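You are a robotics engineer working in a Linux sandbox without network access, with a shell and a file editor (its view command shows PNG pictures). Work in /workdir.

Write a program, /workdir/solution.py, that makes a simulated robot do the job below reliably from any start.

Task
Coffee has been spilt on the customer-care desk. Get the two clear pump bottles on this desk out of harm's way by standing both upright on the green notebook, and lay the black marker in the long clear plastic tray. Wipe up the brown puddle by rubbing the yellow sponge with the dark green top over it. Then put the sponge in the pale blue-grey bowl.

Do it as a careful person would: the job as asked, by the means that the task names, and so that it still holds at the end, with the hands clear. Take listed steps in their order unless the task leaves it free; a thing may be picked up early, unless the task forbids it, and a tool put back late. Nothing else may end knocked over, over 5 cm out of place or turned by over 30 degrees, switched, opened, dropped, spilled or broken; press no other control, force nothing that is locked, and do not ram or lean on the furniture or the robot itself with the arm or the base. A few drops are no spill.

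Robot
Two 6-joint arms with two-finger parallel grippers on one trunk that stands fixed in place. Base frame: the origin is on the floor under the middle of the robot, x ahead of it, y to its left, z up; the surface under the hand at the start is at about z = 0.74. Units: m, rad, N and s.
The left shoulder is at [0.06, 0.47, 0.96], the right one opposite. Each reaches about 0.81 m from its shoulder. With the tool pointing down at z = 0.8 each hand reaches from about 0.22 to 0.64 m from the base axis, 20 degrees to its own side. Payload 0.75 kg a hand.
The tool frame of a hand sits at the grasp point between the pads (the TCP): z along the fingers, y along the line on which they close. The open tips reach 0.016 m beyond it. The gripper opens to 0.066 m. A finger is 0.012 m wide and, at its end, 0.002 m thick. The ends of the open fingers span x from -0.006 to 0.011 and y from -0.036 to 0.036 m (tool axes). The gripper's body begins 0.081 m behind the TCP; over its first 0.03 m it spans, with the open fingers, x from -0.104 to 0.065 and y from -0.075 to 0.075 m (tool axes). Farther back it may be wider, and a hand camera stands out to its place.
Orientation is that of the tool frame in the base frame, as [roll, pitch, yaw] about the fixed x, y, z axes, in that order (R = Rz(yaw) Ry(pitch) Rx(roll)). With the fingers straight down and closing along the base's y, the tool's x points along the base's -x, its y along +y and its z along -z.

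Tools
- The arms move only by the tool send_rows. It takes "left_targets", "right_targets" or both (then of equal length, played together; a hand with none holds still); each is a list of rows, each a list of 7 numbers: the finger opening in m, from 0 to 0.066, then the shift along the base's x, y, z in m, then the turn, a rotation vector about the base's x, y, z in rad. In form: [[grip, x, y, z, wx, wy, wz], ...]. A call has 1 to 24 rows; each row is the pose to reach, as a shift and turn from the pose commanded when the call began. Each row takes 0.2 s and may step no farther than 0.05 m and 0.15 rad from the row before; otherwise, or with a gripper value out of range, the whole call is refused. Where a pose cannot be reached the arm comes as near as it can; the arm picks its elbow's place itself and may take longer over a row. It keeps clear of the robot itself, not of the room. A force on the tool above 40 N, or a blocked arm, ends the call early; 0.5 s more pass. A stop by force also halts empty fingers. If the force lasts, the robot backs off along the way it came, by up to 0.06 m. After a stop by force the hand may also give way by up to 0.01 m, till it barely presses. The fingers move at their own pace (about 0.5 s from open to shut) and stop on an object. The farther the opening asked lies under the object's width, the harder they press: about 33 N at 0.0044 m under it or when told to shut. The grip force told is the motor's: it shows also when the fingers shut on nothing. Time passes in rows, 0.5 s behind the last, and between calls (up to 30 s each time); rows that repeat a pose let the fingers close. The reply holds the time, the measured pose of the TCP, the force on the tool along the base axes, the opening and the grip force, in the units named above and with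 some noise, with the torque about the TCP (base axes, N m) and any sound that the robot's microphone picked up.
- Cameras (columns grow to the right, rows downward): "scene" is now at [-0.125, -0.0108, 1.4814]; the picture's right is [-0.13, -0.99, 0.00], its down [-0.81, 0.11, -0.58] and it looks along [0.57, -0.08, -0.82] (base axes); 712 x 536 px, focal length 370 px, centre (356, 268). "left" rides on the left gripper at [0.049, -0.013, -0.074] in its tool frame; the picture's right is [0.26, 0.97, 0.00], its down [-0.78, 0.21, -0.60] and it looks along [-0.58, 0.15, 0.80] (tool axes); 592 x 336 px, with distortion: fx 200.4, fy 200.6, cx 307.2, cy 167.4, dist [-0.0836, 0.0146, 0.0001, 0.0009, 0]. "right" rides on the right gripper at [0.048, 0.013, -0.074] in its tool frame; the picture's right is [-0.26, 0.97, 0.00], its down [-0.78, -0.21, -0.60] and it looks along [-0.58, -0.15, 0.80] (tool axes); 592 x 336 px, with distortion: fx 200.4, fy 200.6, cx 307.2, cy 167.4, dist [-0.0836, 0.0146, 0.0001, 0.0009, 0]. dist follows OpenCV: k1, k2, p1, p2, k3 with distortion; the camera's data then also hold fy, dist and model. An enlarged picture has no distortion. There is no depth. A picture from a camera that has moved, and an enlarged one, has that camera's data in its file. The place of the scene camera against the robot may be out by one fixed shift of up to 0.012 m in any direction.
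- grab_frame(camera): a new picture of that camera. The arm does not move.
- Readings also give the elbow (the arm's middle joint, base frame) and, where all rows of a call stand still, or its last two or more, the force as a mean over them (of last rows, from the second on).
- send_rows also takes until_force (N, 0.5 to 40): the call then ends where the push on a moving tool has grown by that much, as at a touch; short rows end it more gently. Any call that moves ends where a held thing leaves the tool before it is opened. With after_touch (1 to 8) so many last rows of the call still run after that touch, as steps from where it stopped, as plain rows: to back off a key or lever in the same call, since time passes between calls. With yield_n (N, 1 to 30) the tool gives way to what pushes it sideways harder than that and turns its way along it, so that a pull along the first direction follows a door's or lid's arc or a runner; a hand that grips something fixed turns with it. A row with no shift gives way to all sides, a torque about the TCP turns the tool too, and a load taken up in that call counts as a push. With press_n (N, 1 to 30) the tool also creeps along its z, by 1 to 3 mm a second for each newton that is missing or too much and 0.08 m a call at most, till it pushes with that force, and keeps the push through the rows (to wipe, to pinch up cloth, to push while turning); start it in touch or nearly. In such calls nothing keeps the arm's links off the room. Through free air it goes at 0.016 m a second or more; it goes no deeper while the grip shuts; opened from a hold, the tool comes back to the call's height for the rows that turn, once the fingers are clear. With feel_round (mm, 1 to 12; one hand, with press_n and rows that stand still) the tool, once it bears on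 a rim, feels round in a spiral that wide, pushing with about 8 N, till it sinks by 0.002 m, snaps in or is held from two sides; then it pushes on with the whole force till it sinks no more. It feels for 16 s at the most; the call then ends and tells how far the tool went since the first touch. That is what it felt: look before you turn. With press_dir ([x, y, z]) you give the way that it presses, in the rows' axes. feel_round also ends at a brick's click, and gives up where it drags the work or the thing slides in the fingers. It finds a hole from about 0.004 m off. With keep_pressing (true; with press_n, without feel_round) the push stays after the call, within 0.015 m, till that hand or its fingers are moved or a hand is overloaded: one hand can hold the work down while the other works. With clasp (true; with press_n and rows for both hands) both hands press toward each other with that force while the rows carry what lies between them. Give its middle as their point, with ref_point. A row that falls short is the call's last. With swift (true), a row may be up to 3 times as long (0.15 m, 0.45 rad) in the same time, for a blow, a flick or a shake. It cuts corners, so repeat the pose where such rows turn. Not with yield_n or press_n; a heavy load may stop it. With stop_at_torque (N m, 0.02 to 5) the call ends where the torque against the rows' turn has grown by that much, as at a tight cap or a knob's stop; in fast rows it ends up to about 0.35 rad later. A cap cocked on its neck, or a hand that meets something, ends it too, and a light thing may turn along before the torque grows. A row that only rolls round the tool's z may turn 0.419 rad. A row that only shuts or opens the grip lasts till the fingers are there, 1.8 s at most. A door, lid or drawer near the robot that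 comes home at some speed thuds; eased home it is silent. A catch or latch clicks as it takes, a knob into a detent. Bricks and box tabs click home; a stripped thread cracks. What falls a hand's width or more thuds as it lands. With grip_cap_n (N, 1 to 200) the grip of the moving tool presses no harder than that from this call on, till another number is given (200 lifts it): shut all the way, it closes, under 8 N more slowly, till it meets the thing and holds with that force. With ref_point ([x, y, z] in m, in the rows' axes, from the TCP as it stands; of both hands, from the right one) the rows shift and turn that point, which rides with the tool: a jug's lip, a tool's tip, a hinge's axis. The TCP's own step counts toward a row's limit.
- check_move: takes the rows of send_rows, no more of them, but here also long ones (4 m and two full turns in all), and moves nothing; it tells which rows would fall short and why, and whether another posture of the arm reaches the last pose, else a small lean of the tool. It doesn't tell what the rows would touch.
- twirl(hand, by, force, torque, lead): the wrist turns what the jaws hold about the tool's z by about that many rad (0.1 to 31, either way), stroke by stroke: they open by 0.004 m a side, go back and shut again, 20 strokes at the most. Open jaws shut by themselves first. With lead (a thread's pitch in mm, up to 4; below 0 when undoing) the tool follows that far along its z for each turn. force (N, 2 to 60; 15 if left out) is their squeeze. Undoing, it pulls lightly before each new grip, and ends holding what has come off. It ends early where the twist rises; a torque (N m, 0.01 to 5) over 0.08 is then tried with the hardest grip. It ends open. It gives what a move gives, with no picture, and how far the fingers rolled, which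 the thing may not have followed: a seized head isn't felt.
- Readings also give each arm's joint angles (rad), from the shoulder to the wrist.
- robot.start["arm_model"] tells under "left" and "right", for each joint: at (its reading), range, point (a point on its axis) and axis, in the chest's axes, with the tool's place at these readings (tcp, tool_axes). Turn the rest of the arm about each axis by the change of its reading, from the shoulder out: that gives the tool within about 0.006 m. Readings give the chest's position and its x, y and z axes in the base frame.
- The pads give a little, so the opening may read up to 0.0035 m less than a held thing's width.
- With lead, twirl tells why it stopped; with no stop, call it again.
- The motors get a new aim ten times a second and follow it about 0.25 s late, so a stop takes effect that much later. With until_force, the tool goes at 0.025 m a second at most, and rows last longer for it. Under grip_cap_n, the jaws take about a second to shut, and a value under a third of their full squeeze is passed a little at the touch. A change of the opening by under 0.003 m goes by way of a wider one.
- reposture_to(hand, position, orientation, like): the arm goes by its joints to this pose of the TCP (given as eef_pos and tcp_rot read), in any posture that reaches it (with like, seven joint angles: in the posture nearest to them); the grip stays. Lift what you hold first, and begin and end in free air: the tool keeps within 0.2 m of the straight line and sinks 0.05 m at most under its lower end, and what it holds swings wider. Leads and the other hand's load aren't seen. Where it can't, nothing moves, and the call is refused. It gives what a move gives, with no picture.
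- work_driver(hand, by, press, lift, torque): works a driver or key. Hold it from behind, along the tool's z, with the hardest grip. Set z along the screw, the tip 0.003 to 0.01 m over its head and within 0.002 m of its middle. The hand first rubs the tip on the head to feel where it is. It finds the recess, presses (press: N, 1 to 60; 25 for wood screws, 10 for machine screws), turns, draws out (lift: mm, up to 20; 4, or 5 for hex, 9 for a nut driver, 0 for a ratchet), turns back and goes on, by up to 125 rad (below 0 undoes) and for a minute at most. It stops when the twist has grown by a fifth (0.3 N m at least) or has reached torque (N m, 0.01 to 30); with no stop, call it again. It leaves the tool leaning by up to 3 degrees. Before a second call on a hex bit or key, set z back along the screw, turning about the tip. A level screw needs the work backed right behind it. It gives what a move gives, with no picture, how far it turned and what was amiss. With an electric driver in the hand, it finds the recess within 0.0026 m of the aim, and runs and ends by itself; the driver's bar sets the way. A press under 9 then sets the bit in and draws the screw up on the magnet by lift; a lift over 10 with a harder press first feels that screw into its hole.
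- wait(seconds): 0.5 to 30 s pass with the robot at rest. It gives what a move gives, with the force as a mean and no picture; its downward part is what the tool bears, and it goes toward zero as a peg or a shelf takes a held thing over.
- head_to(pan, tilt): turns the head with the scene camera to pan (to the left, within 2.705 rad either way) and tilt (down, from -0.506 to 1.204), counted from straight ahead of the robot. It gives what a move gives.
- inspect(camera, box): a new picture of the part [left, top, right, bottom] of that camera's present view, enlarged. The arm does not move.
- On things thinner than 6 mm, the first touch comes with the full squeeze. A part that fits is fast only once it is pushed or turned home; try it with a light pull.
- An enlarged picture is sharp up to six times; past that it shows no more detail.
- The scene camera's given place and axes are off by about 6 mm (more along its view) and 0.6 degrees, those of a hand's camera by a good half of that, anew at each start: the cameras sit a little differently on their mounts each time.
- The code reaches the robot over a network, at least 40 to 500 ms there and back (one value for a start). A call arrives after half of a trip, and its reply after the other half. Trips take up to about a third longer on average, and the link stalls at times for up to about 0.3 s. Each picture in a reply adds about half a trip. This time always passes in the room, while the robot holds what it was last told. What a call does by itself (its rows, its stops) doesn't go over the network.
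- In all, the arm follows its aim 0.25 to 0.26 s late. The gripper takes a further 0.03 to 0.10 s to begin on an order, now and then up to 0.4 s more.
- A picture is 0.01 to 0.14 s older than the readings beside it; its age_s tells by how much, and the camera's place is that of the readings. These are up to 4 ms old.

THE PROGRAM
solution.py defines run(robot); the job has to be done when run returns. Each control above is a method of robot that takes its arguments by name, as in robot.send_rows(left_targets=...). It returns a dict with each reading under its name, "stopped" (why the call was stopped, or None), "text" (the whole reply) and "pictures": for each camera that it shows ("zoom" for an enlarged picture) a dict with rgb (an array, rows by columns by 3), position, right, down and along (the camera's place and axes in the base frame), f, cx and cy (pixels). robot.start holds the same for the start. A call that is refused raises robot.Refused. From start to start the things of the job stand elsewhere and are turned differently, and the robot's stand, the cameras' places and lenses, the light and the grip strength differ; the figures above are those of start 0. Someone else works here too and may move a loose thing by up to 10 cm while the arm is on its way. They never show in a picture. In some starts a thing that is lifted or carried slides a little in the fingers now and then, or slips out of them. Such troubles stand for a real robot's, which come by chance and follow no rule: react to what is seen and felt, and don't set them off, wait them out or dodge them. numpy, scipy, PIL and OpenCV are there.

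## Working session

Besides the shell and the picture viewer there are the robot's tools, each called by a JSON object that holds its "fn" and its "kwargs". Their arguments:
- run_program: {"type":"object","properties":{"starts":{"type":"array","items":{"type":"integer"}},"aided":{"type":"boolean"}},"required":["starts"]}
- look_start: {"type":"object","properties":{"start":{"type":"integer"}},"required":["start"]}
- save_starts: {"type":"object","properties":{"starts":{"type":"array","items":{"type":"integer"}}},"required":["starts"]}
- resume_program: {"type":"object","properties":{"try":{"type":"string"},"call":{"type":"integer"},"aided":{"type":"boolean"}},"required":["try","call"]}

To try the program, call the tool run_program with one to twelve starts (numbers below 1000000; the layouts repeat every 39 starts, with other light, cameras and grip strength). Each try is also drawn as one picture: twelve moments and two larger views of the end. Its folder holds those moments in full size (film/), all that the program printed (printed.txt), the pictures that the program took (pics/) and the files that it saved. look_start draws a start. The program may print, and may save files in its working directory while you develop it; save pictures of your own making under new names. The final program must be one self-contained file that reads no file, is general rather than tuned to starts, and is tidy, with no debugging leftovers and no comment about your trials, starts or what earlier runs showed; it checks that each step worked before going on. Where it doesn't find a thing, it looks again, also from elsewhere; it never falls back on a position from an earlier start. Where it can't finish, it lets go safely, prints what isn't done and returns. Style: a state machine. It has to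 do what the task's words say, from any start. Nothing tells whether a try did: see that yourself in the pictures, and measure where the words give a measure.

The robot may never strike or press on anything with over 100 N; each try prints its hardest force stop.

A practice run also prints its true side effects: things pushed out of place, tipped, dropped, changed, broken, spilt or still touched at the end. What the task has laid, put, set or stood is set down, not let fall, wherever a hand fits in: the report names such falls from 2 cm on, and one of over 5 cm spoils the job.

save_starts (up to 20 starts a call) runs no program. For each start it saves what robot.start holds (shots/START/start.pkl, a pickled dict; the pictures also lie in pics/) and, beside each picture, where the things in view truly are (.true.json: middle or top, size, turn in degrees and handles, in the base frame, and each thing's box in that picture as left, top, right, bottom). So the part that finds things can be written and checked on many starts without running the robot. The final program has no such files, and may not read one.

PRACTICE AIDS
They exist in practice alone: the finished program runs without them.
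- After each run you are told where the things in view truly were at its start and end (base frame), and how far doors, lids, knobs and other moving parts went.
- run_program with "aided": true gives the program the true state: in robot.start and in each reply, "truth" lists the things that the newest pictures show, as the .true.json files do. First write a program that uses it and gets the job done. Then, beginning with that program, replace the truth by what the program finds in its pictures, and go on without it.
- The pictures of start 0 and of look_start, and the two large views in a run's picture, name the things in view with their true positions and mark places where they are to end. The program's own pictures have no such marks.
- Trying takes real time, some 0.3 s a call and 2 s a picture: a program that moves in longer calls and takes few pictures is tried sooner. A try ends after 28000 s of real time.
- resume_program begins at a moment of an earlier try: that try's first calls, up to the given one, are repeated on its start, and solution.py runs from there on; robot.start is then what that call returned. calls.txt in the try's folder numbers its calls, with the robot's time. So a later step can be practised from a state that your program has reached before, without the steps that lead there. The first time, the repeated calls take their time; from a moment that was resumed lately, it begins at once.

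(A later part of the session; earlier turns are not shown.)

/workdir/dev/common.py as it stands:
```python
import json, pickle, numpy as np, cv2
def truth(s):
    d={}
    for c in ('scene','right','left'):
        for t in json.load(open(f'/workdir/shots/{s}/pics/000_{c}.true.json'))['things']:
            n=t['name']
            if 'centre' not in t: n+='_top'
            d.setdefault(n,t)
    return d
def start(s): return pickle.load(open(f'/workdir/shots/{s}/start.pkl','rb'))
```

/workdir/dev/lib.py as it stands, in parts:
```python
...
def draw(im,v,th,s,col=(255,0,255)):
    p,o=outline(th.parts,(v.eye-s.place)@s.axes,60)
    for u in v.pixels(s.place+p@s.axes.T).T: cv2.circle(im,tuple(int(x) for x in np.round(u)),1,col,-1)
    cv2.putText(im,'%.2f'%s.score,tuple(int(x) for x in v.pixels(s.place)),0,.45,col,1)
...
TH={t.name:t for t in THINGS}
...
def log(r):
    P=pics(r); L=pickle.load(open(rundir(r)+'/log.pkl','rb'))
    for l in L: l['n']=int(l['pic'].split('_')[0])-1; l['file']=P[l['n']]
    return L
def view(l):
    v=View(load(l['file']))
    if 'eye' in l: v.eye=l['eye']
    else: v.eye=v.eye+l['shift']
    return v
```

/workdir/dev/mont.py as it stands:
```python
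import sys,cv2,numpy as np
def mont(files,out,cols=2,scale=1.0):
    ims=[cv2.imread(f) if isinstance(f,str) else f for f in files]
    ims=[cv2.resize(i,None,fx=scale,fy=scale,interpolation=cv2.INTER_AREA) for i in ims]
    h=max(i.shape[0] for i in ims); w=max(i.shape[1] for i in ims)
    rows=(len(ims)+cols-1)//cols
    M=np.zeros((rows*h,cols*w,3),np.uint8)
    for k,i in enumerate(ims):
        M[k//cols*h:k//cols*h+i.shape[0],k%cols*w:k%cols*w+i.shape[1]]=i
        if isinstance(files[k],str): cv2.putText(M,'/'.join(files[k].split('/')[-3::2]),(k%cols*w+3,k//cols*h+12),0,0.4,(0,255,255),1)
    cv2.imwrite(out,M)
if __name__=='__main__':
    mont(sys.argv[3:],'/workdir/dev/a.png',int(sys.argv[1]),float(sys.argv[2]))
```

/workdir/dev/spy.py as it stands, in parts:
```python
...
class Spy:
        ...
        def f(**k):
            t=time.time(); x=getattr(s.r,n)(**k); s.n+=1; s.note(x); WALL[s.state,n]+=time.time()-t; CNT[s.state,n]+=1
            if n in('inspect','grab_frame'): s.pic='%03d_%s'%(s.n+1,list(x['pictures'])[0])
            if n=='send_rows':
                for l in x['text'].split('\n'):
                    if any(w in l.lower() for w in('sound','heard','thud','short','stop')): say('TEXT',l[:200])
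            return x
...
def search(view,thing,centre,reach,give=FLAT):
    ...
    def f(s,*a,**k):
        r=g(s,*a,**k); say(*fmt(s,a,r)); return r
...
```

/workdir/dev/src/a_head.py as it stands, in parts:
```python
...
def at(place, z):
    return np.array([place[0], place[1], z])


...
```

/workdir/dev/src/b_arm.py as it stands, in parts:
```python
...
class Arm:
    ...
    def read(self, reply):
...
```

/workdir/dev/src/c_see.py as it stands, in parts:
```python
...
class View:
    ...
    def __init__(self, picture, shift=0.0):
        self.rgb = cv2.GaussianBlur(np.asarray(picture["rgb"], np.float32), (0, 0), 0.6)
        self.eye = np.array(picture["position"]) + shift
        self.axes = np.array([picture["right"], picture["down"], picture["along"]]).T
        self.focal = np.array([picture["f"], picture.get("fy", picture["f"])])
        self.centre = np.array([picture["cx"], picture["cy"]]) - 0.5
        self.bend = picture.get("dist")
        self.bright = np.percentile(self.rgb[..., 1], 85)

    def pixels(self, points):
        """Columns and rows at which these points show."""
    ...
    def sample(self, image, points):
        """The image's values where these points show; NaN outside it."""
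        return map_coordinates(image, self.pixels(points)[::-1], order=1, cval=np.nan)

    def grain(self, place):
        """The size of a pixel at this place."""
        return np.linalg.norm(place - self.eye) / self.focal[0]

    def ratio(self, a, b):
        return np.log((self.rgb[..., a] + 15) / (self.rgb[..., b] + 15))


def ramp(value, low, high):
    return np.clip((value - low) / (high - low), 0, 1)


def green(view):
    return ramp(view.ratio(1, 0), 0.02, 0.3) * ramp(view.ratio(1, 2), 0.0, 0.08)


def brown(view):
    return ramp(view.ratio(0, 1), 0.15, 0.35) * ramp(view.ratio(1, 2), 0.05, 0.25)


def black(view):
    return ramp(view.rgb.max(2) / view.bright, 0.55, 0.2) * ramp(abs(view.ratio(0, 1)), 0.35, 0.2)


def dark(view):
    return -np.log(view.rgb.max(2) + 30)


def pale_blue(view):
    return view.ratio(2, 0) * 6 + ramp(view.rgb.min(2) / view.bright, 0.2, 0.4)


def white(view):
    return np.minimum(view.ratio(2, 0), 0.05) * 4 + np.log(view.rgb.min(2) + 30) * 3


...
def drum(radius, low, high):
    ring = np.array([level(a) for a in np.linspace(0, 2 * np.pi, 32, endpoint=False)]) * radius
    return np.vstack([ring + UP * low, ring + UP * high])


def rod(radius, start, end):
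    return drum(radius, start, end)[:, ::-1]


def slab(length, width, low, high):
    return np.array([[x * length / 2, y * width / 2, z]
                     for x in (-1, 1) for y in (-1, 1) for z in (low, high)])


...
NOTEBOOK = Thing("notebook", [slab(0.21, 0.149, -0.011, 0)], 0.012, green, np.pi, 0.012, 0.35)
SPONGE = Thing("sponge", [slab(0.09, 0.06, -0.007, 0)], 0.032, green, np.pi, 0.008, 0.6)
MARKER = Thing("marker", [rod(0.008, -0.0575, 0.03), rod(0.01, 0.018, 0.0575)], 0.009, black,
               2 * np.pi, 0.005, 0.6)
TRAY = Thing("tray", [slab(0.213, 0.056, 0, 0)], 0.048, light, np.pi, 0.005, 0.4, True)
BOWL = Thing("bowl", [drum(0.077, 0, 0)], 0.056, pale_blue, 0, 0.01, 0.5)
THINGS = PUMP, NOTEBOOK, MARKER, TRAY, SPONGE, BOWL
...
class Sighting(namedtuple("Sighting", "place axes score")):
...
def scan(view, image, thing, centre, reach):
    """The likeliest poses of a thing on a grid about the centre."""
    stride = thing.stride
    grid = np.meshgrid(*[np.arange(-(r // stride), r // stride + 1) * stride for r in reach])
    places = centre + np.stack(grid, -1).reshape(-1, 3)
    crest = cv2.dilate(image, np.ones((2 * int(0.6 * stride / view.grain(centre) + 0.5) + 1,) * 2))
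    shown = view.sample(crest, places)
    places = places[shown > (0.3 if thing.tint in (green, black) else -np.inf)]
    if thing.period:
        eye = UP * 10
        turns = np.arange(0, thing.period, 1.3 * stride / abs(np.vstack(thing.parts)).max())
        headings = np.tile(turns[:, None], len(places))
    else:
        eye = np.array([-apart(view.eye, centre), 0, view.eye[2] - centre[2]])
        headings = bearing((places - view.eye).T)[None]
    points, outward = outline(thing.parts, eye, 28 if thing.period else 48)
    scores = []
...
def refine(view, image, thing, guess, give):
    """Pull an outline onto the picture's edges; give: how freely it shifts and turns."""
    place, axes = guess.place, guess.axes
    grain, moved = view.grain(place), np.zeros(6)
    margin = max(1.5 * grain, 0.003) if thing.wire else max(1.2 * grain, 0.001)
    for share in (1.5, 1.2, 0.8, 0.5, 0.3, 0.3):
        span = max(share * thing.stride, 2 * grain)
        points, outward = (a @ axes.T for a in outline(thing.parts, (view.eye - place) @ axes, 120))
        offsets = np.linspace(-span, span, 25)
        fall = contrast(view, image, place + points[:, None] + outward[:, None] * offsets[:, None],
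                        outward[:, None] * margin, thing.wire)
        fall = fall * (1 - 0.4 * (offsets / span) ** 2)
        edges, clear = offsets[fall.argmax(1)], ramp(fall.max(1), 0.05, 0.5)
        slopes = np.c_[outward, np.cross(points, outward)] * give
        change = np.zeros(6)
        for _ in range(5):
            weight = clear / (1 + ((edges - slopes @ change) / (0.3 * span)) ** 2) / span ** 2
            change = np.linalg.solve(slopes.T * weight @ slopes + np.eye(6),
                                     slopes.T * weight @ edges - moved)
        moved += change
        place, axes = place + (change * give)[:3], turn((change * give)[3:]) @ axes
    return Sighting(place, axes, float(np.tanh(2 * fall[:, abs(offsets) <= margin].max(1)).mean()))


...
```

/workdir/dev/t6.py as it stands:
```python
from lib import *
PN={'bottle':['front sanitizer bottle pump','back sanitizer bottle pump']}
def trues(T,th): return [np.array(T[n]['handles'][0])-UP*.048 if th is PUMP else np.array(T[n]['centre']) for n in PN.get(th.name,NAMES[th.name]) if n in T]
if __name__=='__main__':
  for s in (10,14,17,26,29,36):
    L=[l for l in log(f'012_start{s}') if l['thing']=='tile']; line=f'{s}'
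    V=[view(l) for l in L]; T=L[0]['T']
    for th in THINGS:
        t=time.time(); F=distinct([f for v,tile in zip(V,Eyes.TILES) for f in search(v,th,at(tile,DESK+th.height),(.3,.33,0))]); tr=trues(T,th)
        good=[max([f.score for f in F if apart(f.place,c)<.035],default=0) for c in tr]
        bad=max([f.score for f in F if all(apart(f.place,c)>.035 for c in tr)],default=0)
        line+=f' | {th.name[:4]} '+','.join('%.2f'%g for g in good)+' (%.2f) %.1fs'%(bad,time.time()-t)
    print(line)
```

View /workdir/dev/a.png

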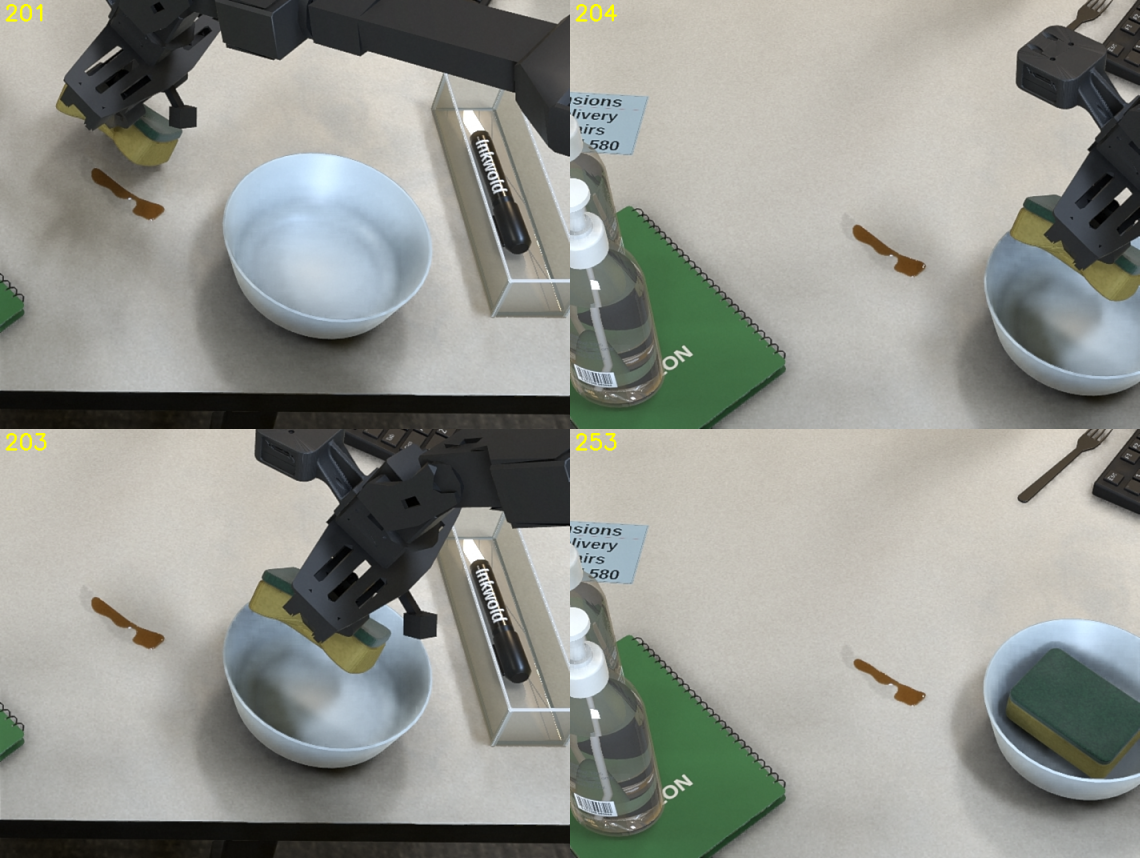

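```bash
cd /workdir/dev; cp -r src src_v1; python - <<'E'
import re
p='src/c_see.py'; s=open(p).read()
def rep(a,b):
    global s
    assert s.count(a)==1,a
    s=s.replace(a,b)
rep('''        self.bright = np.percentile(self.rgb[..., 1], 85)
''','''        self.bright = np.percentile(self.rgb[..., 1], 85)
        self.pale = self.rgb.min(2) > 0.5 * self.bright
''')
rep('''        return np.log((self.rgb[..., a] + 15) / (self.rgb[..., b] + 15))
''','''        """How much stronger one colour channel is than another, compared with the pale desk."""
        ratio = np.log((self.rgb[..., a] + 15) / (self.rgb[..., b] + 15))
        return ratio - (np.median(ratio[self.pale]) if self.pale.any() else 0)
''')
rep('''ramp(view.ratio(1, 0), 0.02, 0.3) * ramp(view.ratio(1, 2), 0.0, 0.08)''','''ramp(view.ratio(1, 0), 0.1, 0.32) * ramp(view.ratio(1, 0) + view.ratio(1, 2), 0.05, 0.2)''')
rep('''ramp(view.ratio(0, 1), 0.15, 0.35) * ramp(view.ratio(1, 2), 0.05, 0.25)''','''ramp(view.ratio(0, 1), 0.08, 0.28) * ramp(view.ratio(1, 2), 0.0, 0.2)''')
rep('''    return ramp(view.rgb.max(2) / view.bright, 0.55, 0.2) * ramp(abs(view.ratio(0, 1)), 0.35, 0.2)
''','''    """Black things, with their lettering and glints filled in."""
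    mask = ramp(view.rgb.max(2) / view.bright, 0.62, 0.3) * ramp(abs(view.ratio(0, 1)), 0.35, 0.2)
    return cv2.morphologyEx(mask, cv2.MORPH_CLOSE, cv2.getStructuringElement(cv2.MORPH_ELLIPSE, (11, 11)))
''')
rep('''view.ratio(2, 0) * 6 + ramp(view.rgb.min(2) / view.bright, 0.2, 0.4)''','''ramp(view.ratio(2, 0), 0.0, 0.2) * ramp(view.rgb.min(2) / view.bright, 0.25, 0.45)''')
rep('''np.minimum(view.ratio(2, 0), 0.05) * 4 + np.log(view.rgb.min(2) + 30) * 3''','''(np.minimum(view.ratio(2, 0), 0.2) * 4
            + np.log((view.rgb.min(2) + 30) / (view.bright + 30)) * 3 + 1)''')
rep('''def slab(length, width, low, high):
    return np.array([[x * length / 2, y * width / 2, z]
                     for x in (-1, 1) for y in (-1, 1) for z in (low, high)])
''','''def slab(length, width, low, high, corner=0.0):
    return np.vstack([drum(corner, low, high)[::2] + [x * (length / 2 - corner), y * (width / 2 - corner), 0]
                      for x in (-1, 1) for y in (-1, 1)])
''')
rep('slab(0.09, 0.06, -0.007, 0)','slab(0.093, 0.063, -0.006, 0, 0.009)')
rep('drum(0.077, 0, 0)','drum(0.079, 0, 0)')
rep('''    shown = view.sample(crest, places)
    places = places[shown > (0.3 if thing.tint in (green, black) else -np.inf)]
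''','''    if thing.tint in (white, black):
        places = places[view.sample(crest, places) > 0.3]
''')
rep('''    return Sighting(place, axes, float(np.tanh(2 * fall[:, abs(offsets) <= margin].max(1)).mean()))
''','''    score = np.tanh(2 * fall[:, abs(offsets) <= margin].max(1)).mean()
    if not thing.wire:
        inner = view.sample(image, place + points - outward * thing.stride)
        score *= (inner > 0.3).sum() / max(np.isfinite(inner).sum(), 1)
    return Sighting(place, axes, float(score))
''')
rep('''    return -np.log(view.rgb.max(2) + 30)''','''    return np.log((view.bright + 30) / (view.rgb.max(2) + 30)) + 0.3''')
open(p,'w').write(s)
E
python t6.py; sed -n '/STATE lay_marker/,/STATE survey/p' ../runs/011_start1/out.txt | cut -c1-150; cat t5.py
```

```text
10 | bott 0.85,0.88 (0.33) 0.7s | note 0.71 (0.39) 0.4s | mark 0.79 (0.50) 0.9s | tray 1.00 (0.70) 6.7s | spon 0.96 (0.46) 0.6s | bowl 0.88 (0.10) 0.2s
14 | bott 0.83,0.89 (0.30) 0.8s | note 0.60 (0.31) 0.4s | mark 0.78 (0.41) 1.1s | tray 0.93 (0.52) 7.1s | spon 0.96 (0.48) 0.7s | bowl 0.87 (0.09) 0.2s
17 | bott 0.78,0.86 (0.39) 0.9s | note 0.83 (0.30) 0.5s | mark 0.84 (0.48) 1.3s | tray 0.90 (0.63) 7.4s | spon 0.96 (0.50) 0.8s | bowl 0.73 (0.08) 0.2s
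26 | bott 0.87,0.79 (0.36) 0.7s | note 0.65 (0.24) 0.4s | mark 0.69 (0.39) 1.0s | tray 0.91 (0.56) 6.3s | spon 0.96 (0.49) 0.6s | bowl 0.83 (0.14) 0.2s
29 | bott 0.89,0.78 (0.32) 0.6s | note 0.33 (0.14) 0.4s | mark 0.81 (0.48) 2.4s | tray 0.88 (0.65) 6.6s | spon 0.96 (0.48) 0.6s | bowl 0.69 (0.16) 0.2s
36 | bott 0.83,0.85 (0.36) 0.7s | note 0.69 (0.22) 0.4s | mark 0.69 (0.54) 1.4s | tray 0.82 (0.49) 6.3s | spon 0.96 (0.49) 0.6s | bowl 0.85 (0.11) 0.2s
150 STATE lay_marker t=241 cpu 32
151   go r [ 0.5338 -0.2375  0.7781] p89 s61 n1 err [ 0.4  1.9 -1.6] F [15.6, 8.9, -2.7] gap 0.0157
152  see 153_zoom tray 0.95* 0.55 0.43 [ 0.4588 -0.3342  0.788 ] h179 tilt0.0 [ 0.0068 -0.0042  0.024 ]
153   go r [ 0.4588 -0.3342  0.8236] p89 s-19 n3 err [0.4 0.5 1.6] F [7.1, 1.8, 0.2] gap 0.0157
154   go r [ 0.4588 -0.3342  0.8236] p89 s-19 n1 err [-0.4 -0.1 -0.8] F [-0.4, 1.1, -3.0] gap 0.0157
155  see 156_zoom tray 0.58* 0.39 0.28 0.15 [ 0.4586 -0.3342  0.788 ] h179 tilt0.0 [ 0.0066 -0.0042  0.024 ]
156   go r [ 0.4586 -0.3342  0.7886] p89 s-19 n1 err [ 2.4  1.5 -0.2] F [10.4, 2.3, -0.9] gap 0.0157
157   go r [ 0.4586 -0.3342  0.7836] p89 s-19 n1 err [2.2 0.5 1.2] F [2.6, 1.4, -2.2] gap 0.0157
158   go r [ 0.4586 -0.3342  0.7786] p89 s-19 n1 err [ 0.9  0.7 -1.6] F [11.6, 2.5, -4.0] gap 0.0157
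159   go r [ 0.4586 -0.3342  0.7746] p89 s-19 n1 err [0.4 0.8 0.2] F [0.8, 0.4, -1.2] gap 0.0157
160   go r [ 0.459  -0.3334  0.7748] p89 s-20 n1 err [0.1 0.  0.1] F [3.1, 0.8, -2.1] gap 0.0157
160  lower False [ 0.4591 -0.3334  0.7749]
161  jaws 0.021199999999999997 gap 0.0197 0.1
162  jaws 0.0 gap 0.0 26.0
163   go r [ 0.4614 -0.3323  0.7843] p88 s-20 n1 err [0.7 0.5 2.6] F [4.4, 0.9, -0.1] gap 0.0
164  jaws 0.021199999999999997 gap 0.0209 0.1
165   go r [ 0.4625 -0.3316  0.7869] p88 s-20 n1 err [1.5 0.  0. ] F [8.0, 2.4, -2.1] gap 0.0209
166  jaws 0.021199999999999997 gap 0.0209 0.0
167   go r [ 0.4605 -0.3318  0.8568] p87 s-20 n1 err [-0.9  0.   0.1] F [0.7, 0.3, -1.6] gap 0.0209
167 STATE survey t=278 cpu 34
from lib import *
TH={t.name:t for t in THINGS}
for run in ('004_start0','004_start39','004_start78'):
  L=pickle.load(open(f'../runs/{run}/log.pkl','rb')); T=truth(0)
  v=[View(l[1]['pictures']['zoom']) for l in L if l[0]=='map'][1]; line=''
  for th in THINGS:
        t=time.time(); F=search(v,th,np.array([.48,-.22,DESK+th.height]),(.3,.33,0))
        tr=[T[n]['centre'] for n in NAMES[th.name] if n in T]
        good=[max([f.score for f in F if apart(f.place,c)<.035],default=0) for c in tr]
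        bad=max([f.score for f in F if all(apart(f.place,c)>.035 for c in tr)],default=0)
        line+=f' | {th.name[:4]} '+','.join('%.2f'%g for g in good)+' (%.2f) %.0fs'%(bad,time.time()-t)
  print(line,len(puddle_in(v,[.48,-.22],.3)))
ims=[]
for run in ('008_start0','009_start39'):
  for l in pickle.load(open(f'../runs/{run}/log.pkl','rb')):
    if l[1]=='scene': continue
    v=View(l[2]); T=l[3]
    if l[0] in('far','near','at','carried'): th=PUMP; c=min([np.array(T[n+' pump']['handles'][0])-UP*.048 for n in NAMES['bottle']],key=lambda c:apart(c,l[4])); r=(.036,.036,.021)
    elif l[0] in('mfar','mnear'): th=MARKER; c=np.array(T['marker']['centre']); r=(.04,.04,0)
    elif l[0] in('sfar','snear'): th=SPONGE; c=at(T['sponge']['centre'],.772); r=(.04,.04,0)
    else: continue
    F=search(v,th,c,r,LOOSE); print(l[0],np.array([f.score for f in F[:3]]),(F[0].place-c)*1000 if F else '')
    if F and l[0]!='near' and (run[2]=='9' or l[0][0]=='m'): im=l[2]['rgb'][...,::-1].copy(); draw(im,v,th,F[0]); ims.append(im[:300,140:470])
mont(ims,'a.png',4,1)
```

```bash
cd /workdir/dev; cat > t9.py <<'E'
# re-run the searches of a logged run: t9.py RUN thing [hand|head] [first last]
from lib import *
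from t6 import trues
run,name,kind=sys.argv[1:4]; lo,hi=(map(int,sys.argv[4:6]) if len(sys.argv)>4 else (0,9999)); ims=[]
for l in log(run):
    if l['thing']!=name or ('zoom' in l['pic'])!=(kind=='head') or not lo<=l['n']<=hi: continue
    th=TH[name]; v=view(l); F=search(v,th,l['centre'],l['reach'],l['give']); tr=trues(l['T'],th)
    old=l['fits'][0] if l['fits'] else None
    print(l['n'],l['state'][:9],'old %.2f'%(old[2] if old else 0),np.array([f.score for f in F[:3]]).round(2),*((np.round(min((F[0].place-t for t in tr),key=np.linalg.norm)*1000,1) if tr else F[0].place,'h%.0f'%np.degrees(F[0].heading)) if F else ()))
    im=np.uint8(v.rgb[...,::-1]).copy()
    if F: draw(im,v,th,F[0])
    im=im[:300,140:470].copy() if kind=='hand' else cv2.resize(im,None,fx=.5,fy=.5,interpolation=cv2.INTER_AREA)
    cv2.putText(im,str(l['n']),(3,15),0,.5,(0,255,255),1); ims.append(im)
mont(ims[:16],'a.png',4,1)
E
python t9.py 011 marker hand; python t9.py 011 marker head 0 260; python t9.py 011 bottle hand | cut -c1-70; python t9.py 011 notebook head 0 200;  python t9.py 011 bowl head 0 260; python t9.py 011 sponge head 0 310; python t9.py 011 sponge hand 0 320
```

```text
138 fetch_mar old 0.81 [0.87 0.19] [ 2.1 -9.1  3.3] h-93
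140 fetch_mar old 0.61 [0.85] [ 1.5 -8.3  2.5] h-93
143 fetch_mar old 0.81 [0.86] [ 1.6 -7.9  1.9] h-92
16 survey old 0.65 [0.51 0.46 0.24] [ -6.2 -25.4   0. ] h-86
17 survey old 0.47 [0.46 0.26] [208.7 792.3   0. ] h-87
18 survey old 0.64 [0.62] [ -2.5 -21.1   0. ] h93
70 survey old 0.64 [0.6  0.41 0.31] [-11.2 -11.3   0. ] h85
133 survey old 0.64 [0.6  0.43] [-11.7  -0.7   0. ] h85
144 fetch_mar old 0.58 [0.38 0.34] [-10.8  -0.6   0. ] h85
171 survey old 0.91 [0.89 0.22 0.19] [ 1.9 -5.7 -4. ] h-179
249 survey old 0.91 [0.9  0.29 0.21] [ 5.7 10.7 -4. ] h-179
32 fetch_bot old 0.90 [0.85 0.17] [ 2.5 -4.9 -1.5] h-50
34 fetch_bot old 0.92 [0.68] [ 1.4 -3.3 -1.5] h-25
39 fetch_bot old 0.92 [0.67] [ 1.  -2.4 -1.2] h-32
41 fetch_bot old 0.92 [0.68] [ 0.6 -2.  -1. ] h-30
44 carry_bot old 0.85 [0.29] [ -0.5  -4.3 -51.6] h-32
47 carry_bot old 0.84 [0.28] [  0.1  -5.4 -51.8] h-27
49 carry_bot old 0.84 [0.18] [  1.3  -6.2 -34.7] h-24
51 carry_bot old 0.71 [0.23] [ -5.8  -2.  -37.8] h-20
53 carry_bot old 0.83 [0.14] [  4.8 -10.7 -35.7] h-25
55 carry_bot old 0.83 [0.16] [  2.1  -6.  -33.5] h-36
57 carry_bot old 0.84 [0.27] [ 1.4 -2.8 -1.2] h-25
76 fetch_bot old 0.95 [0.91] [-3.3  3.6  1.6] h27
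78 fetch_bot old 0.92 [0.74] [-2.7  3.5  1.1] h13
81 fetch_bot old 0.88 [0.63] [-4.1  3.6  1.1] h18
84 carry_bot old 0.83 [0.36] [-2.   4.3  1.4] h27
87 carry_bot old 0.84 [0.37] [ -6.8  -2.7 -35.3] h35
89 carry_bot old 0.87 [0.3] [ -6.   -1.  -35.4] h29
91 carry_bot old 0.88 [0.29] [-4.6  3.2  2.4] h49
93 carry_bot old 0.83 [0.31] [-4.6  1.8  2.4] h51
95 carry_bot old 0.82 [0.3] [ -0.4   5.3 -30.6] h46
97 carry_bot old 0.87 [0.25] [-4.2  2.8  1.9] h43
99 carry_bot old 0.89 [0.27] [-2.5  4.3  1.9] h48
101 carry_bot old 0.89 [0.27] [-3.1  4.1  2. ] h51
103 carry_bot old 0.81 [0.26] [-3.1  4.7  1.8] h62
105 carry_bot old 0.85 [0.28] [-4.4  4.   2.1] h57
108 carry_bot old 0.83 [0.27] [-3.8  4.1  2.3] h64
110 carry_bot old 0.81 [0.25] [-3.8  3.7  2.4] h55
113 carry_bot old 0.75 [0.22] [ 3.7 16.5 10. ] h65
115 carry_bot old 0.82 [0.29] [-3.1  4.3  1.7] h60
118 carry_bot old 0.83 [0.3] [-3.7  4.1  2.5] h54
120 carry_bot old 0.81 [0.29] [-4.   3.3  1.5] h67
13 survey old 0.22 [0.11 0.07 0.05] [  38. -124.    6.] h90
14 survey old 0.93 [0.95 0.27 0.2 ] [-0.9 -9.   6. ] h42
15 survey old 0.92 [0.94] [-0.8 -9.   6. ] h42
45 carry_bot old 0.92 [0.94 0.26 0.2 ] [-3.6  0.   6. ] h42
58 carry_bot old 0.83 [0.78 0.27 0.24] [-3.8  0.1  6. ] h42
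69 survey old 0.85 [0.79 0.26 0.21] [-3.7  0.1  6. ] h42
85 carry_bot old 0.85 [0.79 0.26 0.21] [-4.2 10.8  6. ] h42
106 carry_bot old 0.33 [0.53 0.09 0.07] [-3.9 10.7  6. ] h42
111 carry_bot old 0.68 [0.5  0.11 0.09] [-3.9 10.7  6. ] h42
116 carry_bot old 0.31 [0.54 0.09 0.07] [-3.8 10.7  6. ] h42
132 survey old 0.83 [0.76 0.2  0.14] [-3.9 10.8  6. ] h42
170 survey old 0.83 [0.76 0.2  0.13] [8.9 4.1 6. ] h42
25 survey old 0.60 [0.7  0.09 0.07] [ -3.4 -14.2  28. ] h-21
26 survey old 0.42 [0.07 0.07 0.02] [214.9 385.6  28. ] h16
27 survey old 0.55 [0.76] [ -3.4 -14.2  28. ] h-21
73 survey old 0.54 [0.76 0.08 0.04] [-6.4 -5.1 28. ] h-21
136 survey old 0.54 [0.75 0.09 0.04] [-6.7  5.7 28. ] h-22
174 survey old 0.54 [0.75 0.05 0.05] [ 6.3 -1.  28. ] h-20
201 stow_spon old 0.56 [0.73 0.05 0.04] [10.3 15.3 28. ] h-22
203 stow_spon old 0.49 [0.34 0.07 0.04] [10.  15.3 28. ] h-24
217 stow_spon old 0.56 [0.73 0.04 0.04] [10.3 15.4 28. ] h-20
219 stow_spon old 0.49 [0.34 0.07 0.04] [10.  15.3 28. ] h-24
235 stow_spon old 0.55 [0.73 0.04 0.04] [10.3 15.3 28. ] h-20
237 stow_spon old 0.51 [0.35 0.07 0.04] [ 9.9 15.3 28. ] h-22
252 survey old 0.55 [0.6  0.05 0.03] [10.4 15.  28. ] h-20
22 survey old 0.86 [0.96 0.48 0.09] [ -1.3 -12.5  16. ] h179
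23 survey old 0.82 [0.96 0.5  0.47] [ -1.1 -12.4  16. ] h179
24 survey old 0.68 [0.96] [ -1.1 -12.4  16. ] h-1
72 survey old 0.68 [0.96 0.53] [-4.  -3.3 16. ] h179
135 survey old 0.68 [0.96 0.5 ] [-4.4  7.5 16. ] h179
173 survey old 0.69 [0.96 0.51] [ 8.5  0.7 16. ] h179
185 fetch_spo old 0.50 [0.36 0.06] [ 8.3  0.8 16. ] h-1
251 survey old 0.79 [0.83 0.07] [15.5 12.7 10. ] h46
266 fetch_spo old 0.57 [0.45 0.04] [15.5 12.9 10. ] h45
305 survey old 0.82 [0.79 0.48] [-1.8  4.7 11. ] h46
176 fetch_spo old 0.66 [0.69 0.09] [ 0.2  4.8 17.7] h-2
178 fetch_spo old 0.84 [0.86] [-0.8  4.3 17.2] h-2
181 fetch_spo old 0.90 [0.93] [-0.9  4.3 16.8] h178
184 fetch_spo old 0.92 [0.95] [-1.1  4.  16.9] h178
255 fetch_spo old 0.43 [0.44 0.07] [-0.7  4.3 16.8] h46
260 fetch_spo old 0.50 [0.49] [-1.2  3.8 16.4] h46
265 fetch_spo old 0.58 [0.49] [-1.1  3.3 15.7] h46
309 fetch_spo old 0.46 [0.48] [ 0.   4.9 15.5] h46
311 fetch_spo old 0.53 [0.48] [-0.8  4.4 15.7] h46
315 fetch_spo old 0.57 [0.15] [ 0.4  5.4 14.7] h45
```

View /workdir/dev/a.png

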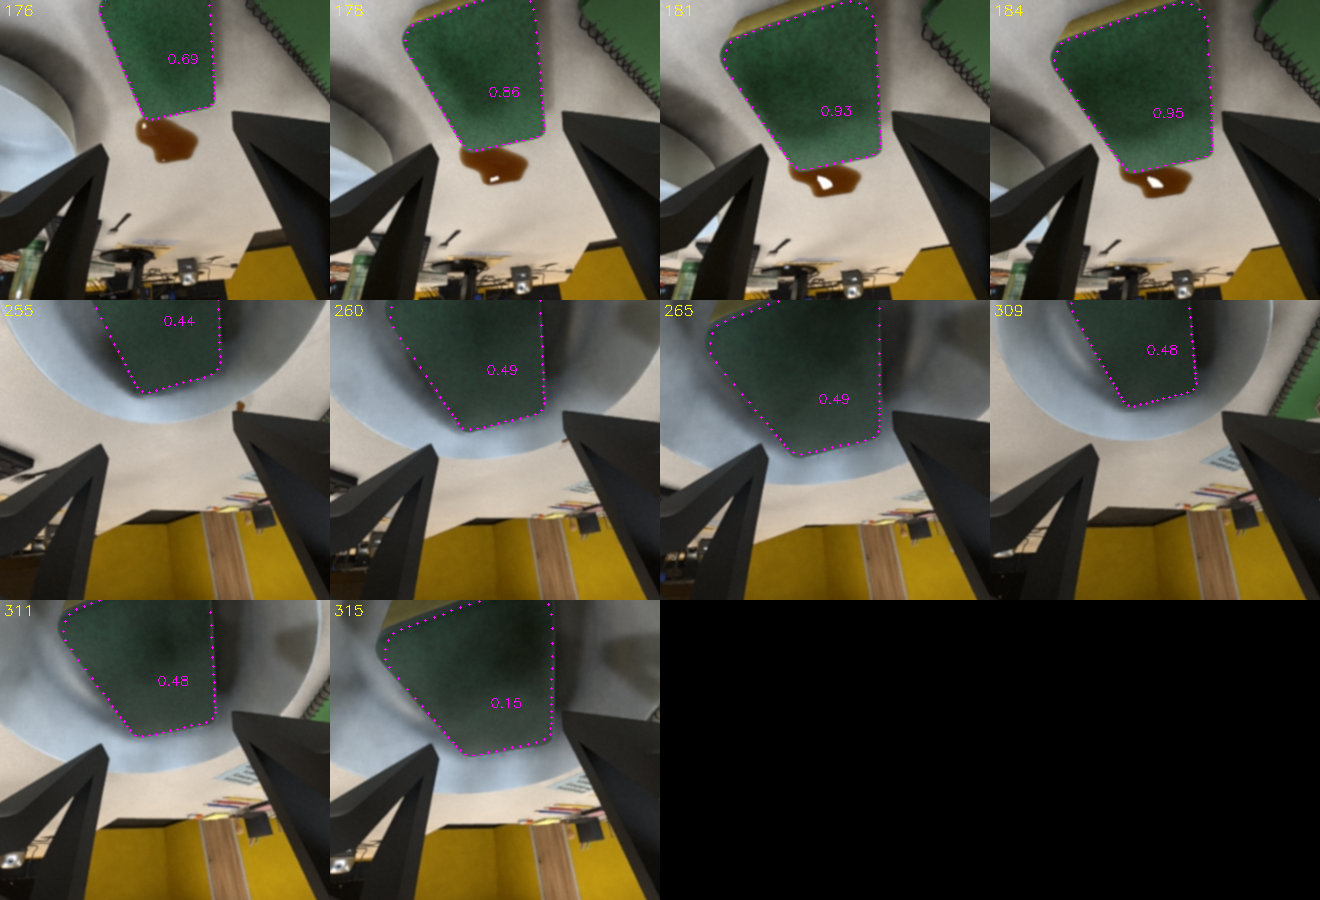

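```bash
cd /workdir/dev; python - <<'E'
p='src/c_see.py'; s=open(p).read()
def rep(a,b):
    global s
    assert s.count(a)==1,a
    s=s.replace(a,b)
rep('''ramp(view.ratio(1, 0), 0.1, 0.32) * ramp(view.ratio(1, 0) + view.ratio(1, 2), 0.05, 0.2)''','''ramp(view.ratio(1, 0), 0.03, 0.16) * ramp(view.ratio(1, 0) + view.ratio(1, 2), 0.08, 0.26)''')
rep('''    score = np.tanh(2 * fall[:, abs(offsets) <= margin].max(1)).mean()
    if not thing.wire:
''','''    score = np.tanh(2 * fall[:, abs(offsets) <= margin].max(1)).mean()
    if view.bend is None and not thing.wire:
''')
rep('''    return np.log((view.bright + 30) / (view.rgb.max(2) + 30)) + 0.3''','''    return -np.log(view.rgb.max(2) + 30)''')
open(p,'w').write(s)
E
python t8.py | head -6; python t9.py 011 sponge hand 0 320
cat > t10.py <<'E'
from lib import *
from t6 import trues
ims=[]
LL=[[l for l in log('011') if l['n']==n][0] for n in (16,70,171)]
for s in (10,26,36):
    L=log(f'012_start{s}'); LL.append(L[0])
for l in LL:
    v=view(l); c=trues(l['T'],MARKER)[0]; F=search(v,MARKER,at(c,.749),(.04,.04,0)); f=F[0]
    h=int(.085/v.grain(c)); u=np.round(v.pixels(f.place)).astype(int); out=[]
    for im in (np.uint8(v.rgb[...,::-1]).copy(),np.uint8(np.dstack([black(v)]*3)*255)):
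        if len(out): draw(im,v,MARKER,f)
        out.append(cv2.resize(im[u[1]-h:u[1]+h,u[0]-h:u[0]+h],(240,240)))
    ims.append(np.vstack(out)); print(round(f.score,2),v.bright)
mont(ims,'a.png',6,1)
E
python t10.py
```

```text
10 len 0.0973 wid 0.0661 h 151 [46 76 43]
14 len 0.0945 wid 0.0669 h 98 [36 59 32]
17 len 0.0963 wid 0.0685 h 88 [ 69 100  58]
26 len 0.0968 wid 0.0663 h 52 [44 67 39]
29 len 0.0968 wid 0.0650 h 46 [55 86 50]
36 len 0.0986 wid 0.0654 h 22 [54 76 44]
176 fetch_spo old 0.66 [0.69 0.13] [-0.9  4.9 19.9] h178
178 fetch_spo old 0.84 [0.85] [-1.9  4.7 19.3] h178
181 fetch_spo old 0.90 [0.92] [-2.1  4.6 18.6] h-2
184 fetch_spo old 0.92 [0.94] [-2.2  4.3 18.7] h178
255 fetch_spo old 0.43 [0.51 0.13] [-1.6  3.2 18.3] h46
260 fetch_spo old 0.50 [0.62] [-1.6  3.4 16.9] h47
265 fetch_spo old 0.58 [0.71] [-1.8  2.8 16.2] h46
309 fetch_spo old 0.46 [0.62] [-0.7  4.2 16.3] h46
311 fetch_spo old 0.53 [0.67] [-1.2  4.  16.1] h46
315 fetch_spo old 0.57 [0.62] [-0.4  4.9 14.8] h46
0.51 198.93318
0.6 204.65398
0.89 206.77481
0.8 191.80786
0.7 188.92169
0.68 215.11061
```

View /workdir/dev/a.png

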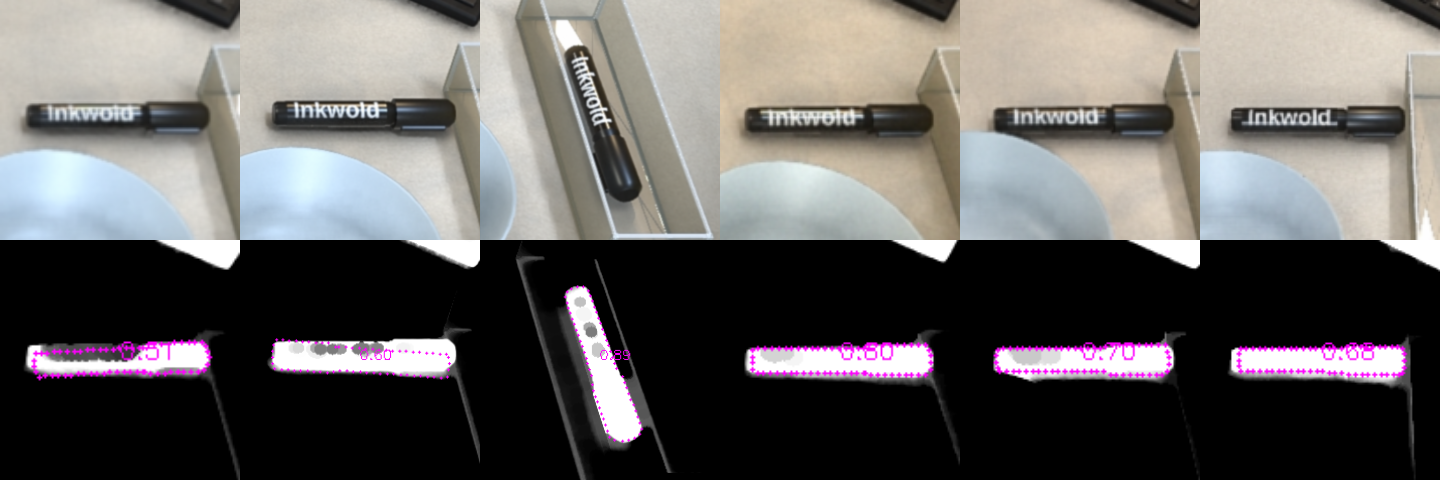

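```bash
cd /workdir/dev; python - <<'E'
p='src/c_see.py'; s=open(p).read()
def rep(a,b):
    global s
    assert s.count(a)==1,a
    s=s.replace(a,b)
rep('''        inner = view.sample(image, place + points - outward * thing.stride)
        score *= (inner > 0.3).sum() / max(np.isfinite(inner).sum(), 1)
''','''        inner, outer = (view.sample(image, place + points + outward * thing.stride * k) for k in (-1.2, 1.5))
        score *= (inner > np.fmax(outer + 0.1, 0.25)).sum() / max(np.isfinite(inner).sum(), 1)
''')
rep('rod(0.008, -0.0575, 0.03), rod(0.01, 0.018, 0.0575)','rod(0.0087, -0.059, 0.03), rod(0.0102, 0.018, 0.059)')
rep('slab(0.093, 0.063, -0.006, 0, 0.009)','slab(0.094, 0.0645, -0.006, 0, 0.009)')
rep('''    mask = ramp(view.rgb.max(2) / view.bright, 0.62, 0.3) * ramp(abs(view.ratio(0, 1)), 0.35, 0.2)
''','''    shade = view.rgb.max(2) / view.bright - 2 * np.clip(view.ratio(2, 0), 0, 0.1)
    mask = ramp(shade, 0.58, 0.3) * ramp(abs(view.ratio(0, 1)), 0.35, 0.2)
''')
open(p,'w').write(s)
E
python t10.py; python t6.py;  python t9.py 011 marker hand; python t9.py 011 marker head 0 260; python t5.py; python t9.py 011 bottle head 0 260 | cut -c1-80
```

```text
0.69 198.93318
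0.58 204.65398
0.87 206.77481
0.85 191.80786
0.81 188.92169
0.78 215.11061
10 | bott 0.80,0.83 (0.21) 1.2s | note 0.73 (0.26) 0.8s | mark 0.85 (0.27) 1.6s | tray 1.00 (0.70) 12.4s | spon 0.96 (0.25) 1.1s | bowl 0.88 (0.08) 0.2s
14 | bott 0.80,0.89 (0.24) 0.9s | note 0.67 (0.23) 0.5s | mark 0.85 (0.36) 2.0s | tray 0.93 (0.52) 11.4s | spon 0.96 (0.28) 1.2s | bowl 0.87 (0.08) 0.2s
17 | bott 0.76,0.84 (0.29) 1.0s | note 0.78 (0.21) 0.8s | mark 0.85 (0.35) 2.1s | tray 0.90 (0.63) 10.2s | spon 0.96 (0.27) 0.8s | bowl 0.73 (0.08) 0.2s
26 | bott 0.84,0.77 (0.24) 0.9s | note 0.88 (0.18) 0.9s | mark 0.81 (0.29) 1.4s | tray 0.91 (0.56) 12.4s | spon 0.96 (0.28) 1.2s | bowl 0.81 (0.08) 0.3s
29 | bott 0.86,0.74 (0.24) 0.7s | note 0.34 (0.11) 0.7s | mark 0.75 (0.29) 3.6s | tray 0.88 (0.65) 9.5s | spon 0.96 (0.31) 0.9s | bowl 0.68 (0.08) 0.2s
36 | bott 0.81,0.77 (0.27) 0.8s | note 0.93 (0.25) 0.5s | mark 0.83 (0.48) 1.8s | tray 0.82 (0.49) 10.8s | spon 0.96 (0.27) 1.0s | bowl 0.85 (0.09) 0.3s
138 fetch_mar old 0.81 [0.91 0.3 ] [ 2.5 -8.1 -1.3] h-92
140 fetch_mar old 0.61 [0.9] [ 1.5 -7.2 -0.5] h-92
143 fetch_mar old 0.81 [0.9] [ 1.7 -6.4 -0.7] h-93
16 survey old 0.65 [0.69 0.4  0.24] [ -7.2 -22.9   0. ] h-89
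17 survey old 0.47 [0.34 0.18] [210.2 804.2   0. ] h88
18 survey old 0.64 [0.6] [ -8.1 -22.5   0. ] h86
70 survey old 0.64 [0.66 0.26 0.24] [ -5.7 -14.5   0. ] h93
133 survey old 0.64 [0.66 0.14] [-6.1 -3.9  0. ] h93
144 fetch_mar old 0.58 [0.22 0.16] [-14.6  -4.2   0. ] h-80
171 survey old 0.91 [0.87 0.28] [ 0.5 -4.9 -4. ] h-179
249 survey old 0.91 [0.87 0.25 0.11] [ 4.3 11.6 -4. ] h-179
 | bott 0.78,0.43 (0.21) 0s | note 0.58 (0.06) 0s | mark 0.86 (0.34) 1s | tray 0.99 (0.56) 4s | spon 0.96 (0.25) 0s | bowl 0.85 (0.05) 0s 1111
 | bott 0.77,0.42 (0.22) 1s | note 0.67 (0.10) 0s | mark 0.87 (0.26) 1s | tray 0.98 (0.61) 4s | spon 0.96 (0.26) 0s | bowl 0.85 (0.05) 0s 1073
 | bott 0.84,0.53 (0.19) 0s | note 0.66 (0.10) 0s | mark 0.79 (0.30) 1s | tray 1.00 (0.63) 6s | spon 0.96 (0.26) 0s | bowl 0.83 (0.04) 0s 1094
far [0.93  0.564] [4.009 0.99  1.604]
near [0.943] [2.969 0.041 1.712]
at [0.946] [0.692 0.416 2.707]
carried [0.765] [10.734 15.839 11.523]
far [0.94] [5.633 0.296 1.07 ]
near [0.872] [5.107 0.473 0.903]
at [0.921] [3.3   1.58  0.802]
carried [0.758 0.566] [34.524 37.354 22.45 ]
mfar [0.923 0.302] [-4.101 -4.345 -2.46 ]
mnear [0.846 0.349 0.34 ] [-4.009 -4.327 -1.958]
sfar [] 
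far [0.918] [8.621 1.049 0.401]
near [0.937 0.708 0.628] [6.702 0.232 0.073]
at [0.945] [ 4.809 -0.919  0.879]
carried [0.708 0.541] [23.619 19.275 13.516]
far [0.943] [ 9.763 -1.741 -1.18 ]
near [0.872 0.587] [ 8.179 -1.191 -0.925]
at [0.904 0.582] [ 7.127 -0.79  -1.137]
carried [0.649 0.484] [ 7.706  3.788 -0.02 ]
mfar [0.915 0.528] [-1.439 -4.715 -4.176]
mnear [0.848 0.37 ] [-1.117 -5.604 -3.952]
sfar [0.964 0.119 0.107] [ 0.02  -1.929 -4.238]
snear [0.964 0.119] [ 0.509 -1.929 -4.261]
9 survey old 0.88 [0.85 0.81 0.25] [ -4.9 -15.8   5. ] h-0
10 survey old 0.83 [0.81 0.24 0.23] [  7.2 -14.   -3. ] h0
11 survey old 0.87 [0.86] [ -4.3 -15.7   5. ] h-7
12 survey old 0.84 [0.82] [  7.3 -13.9  -3. ] h2
67 survey old 0.84 [0.67 0.24 0.14] [ 16.    4.3 -16. ] h21
68 survey old 0.86 [0.85 0.19 0.13] [-7.3 -6.5  5. ] h-9
130 survey old 0.45 [0.15 0.15 0.15] [ 183.6 -418.1  -16. ] h-19
131 survey old 0.96 [0.93 0.59 0.29] [ 5.6 12.4 -8. ] h20
169 survey old 0.96 [0.94 0.59 0.29] [18.7  5.7 -8. ] h20
247 survey old 0.96 [0.91 0.58 0.23] [22.7 22.  -8. ] h21
```

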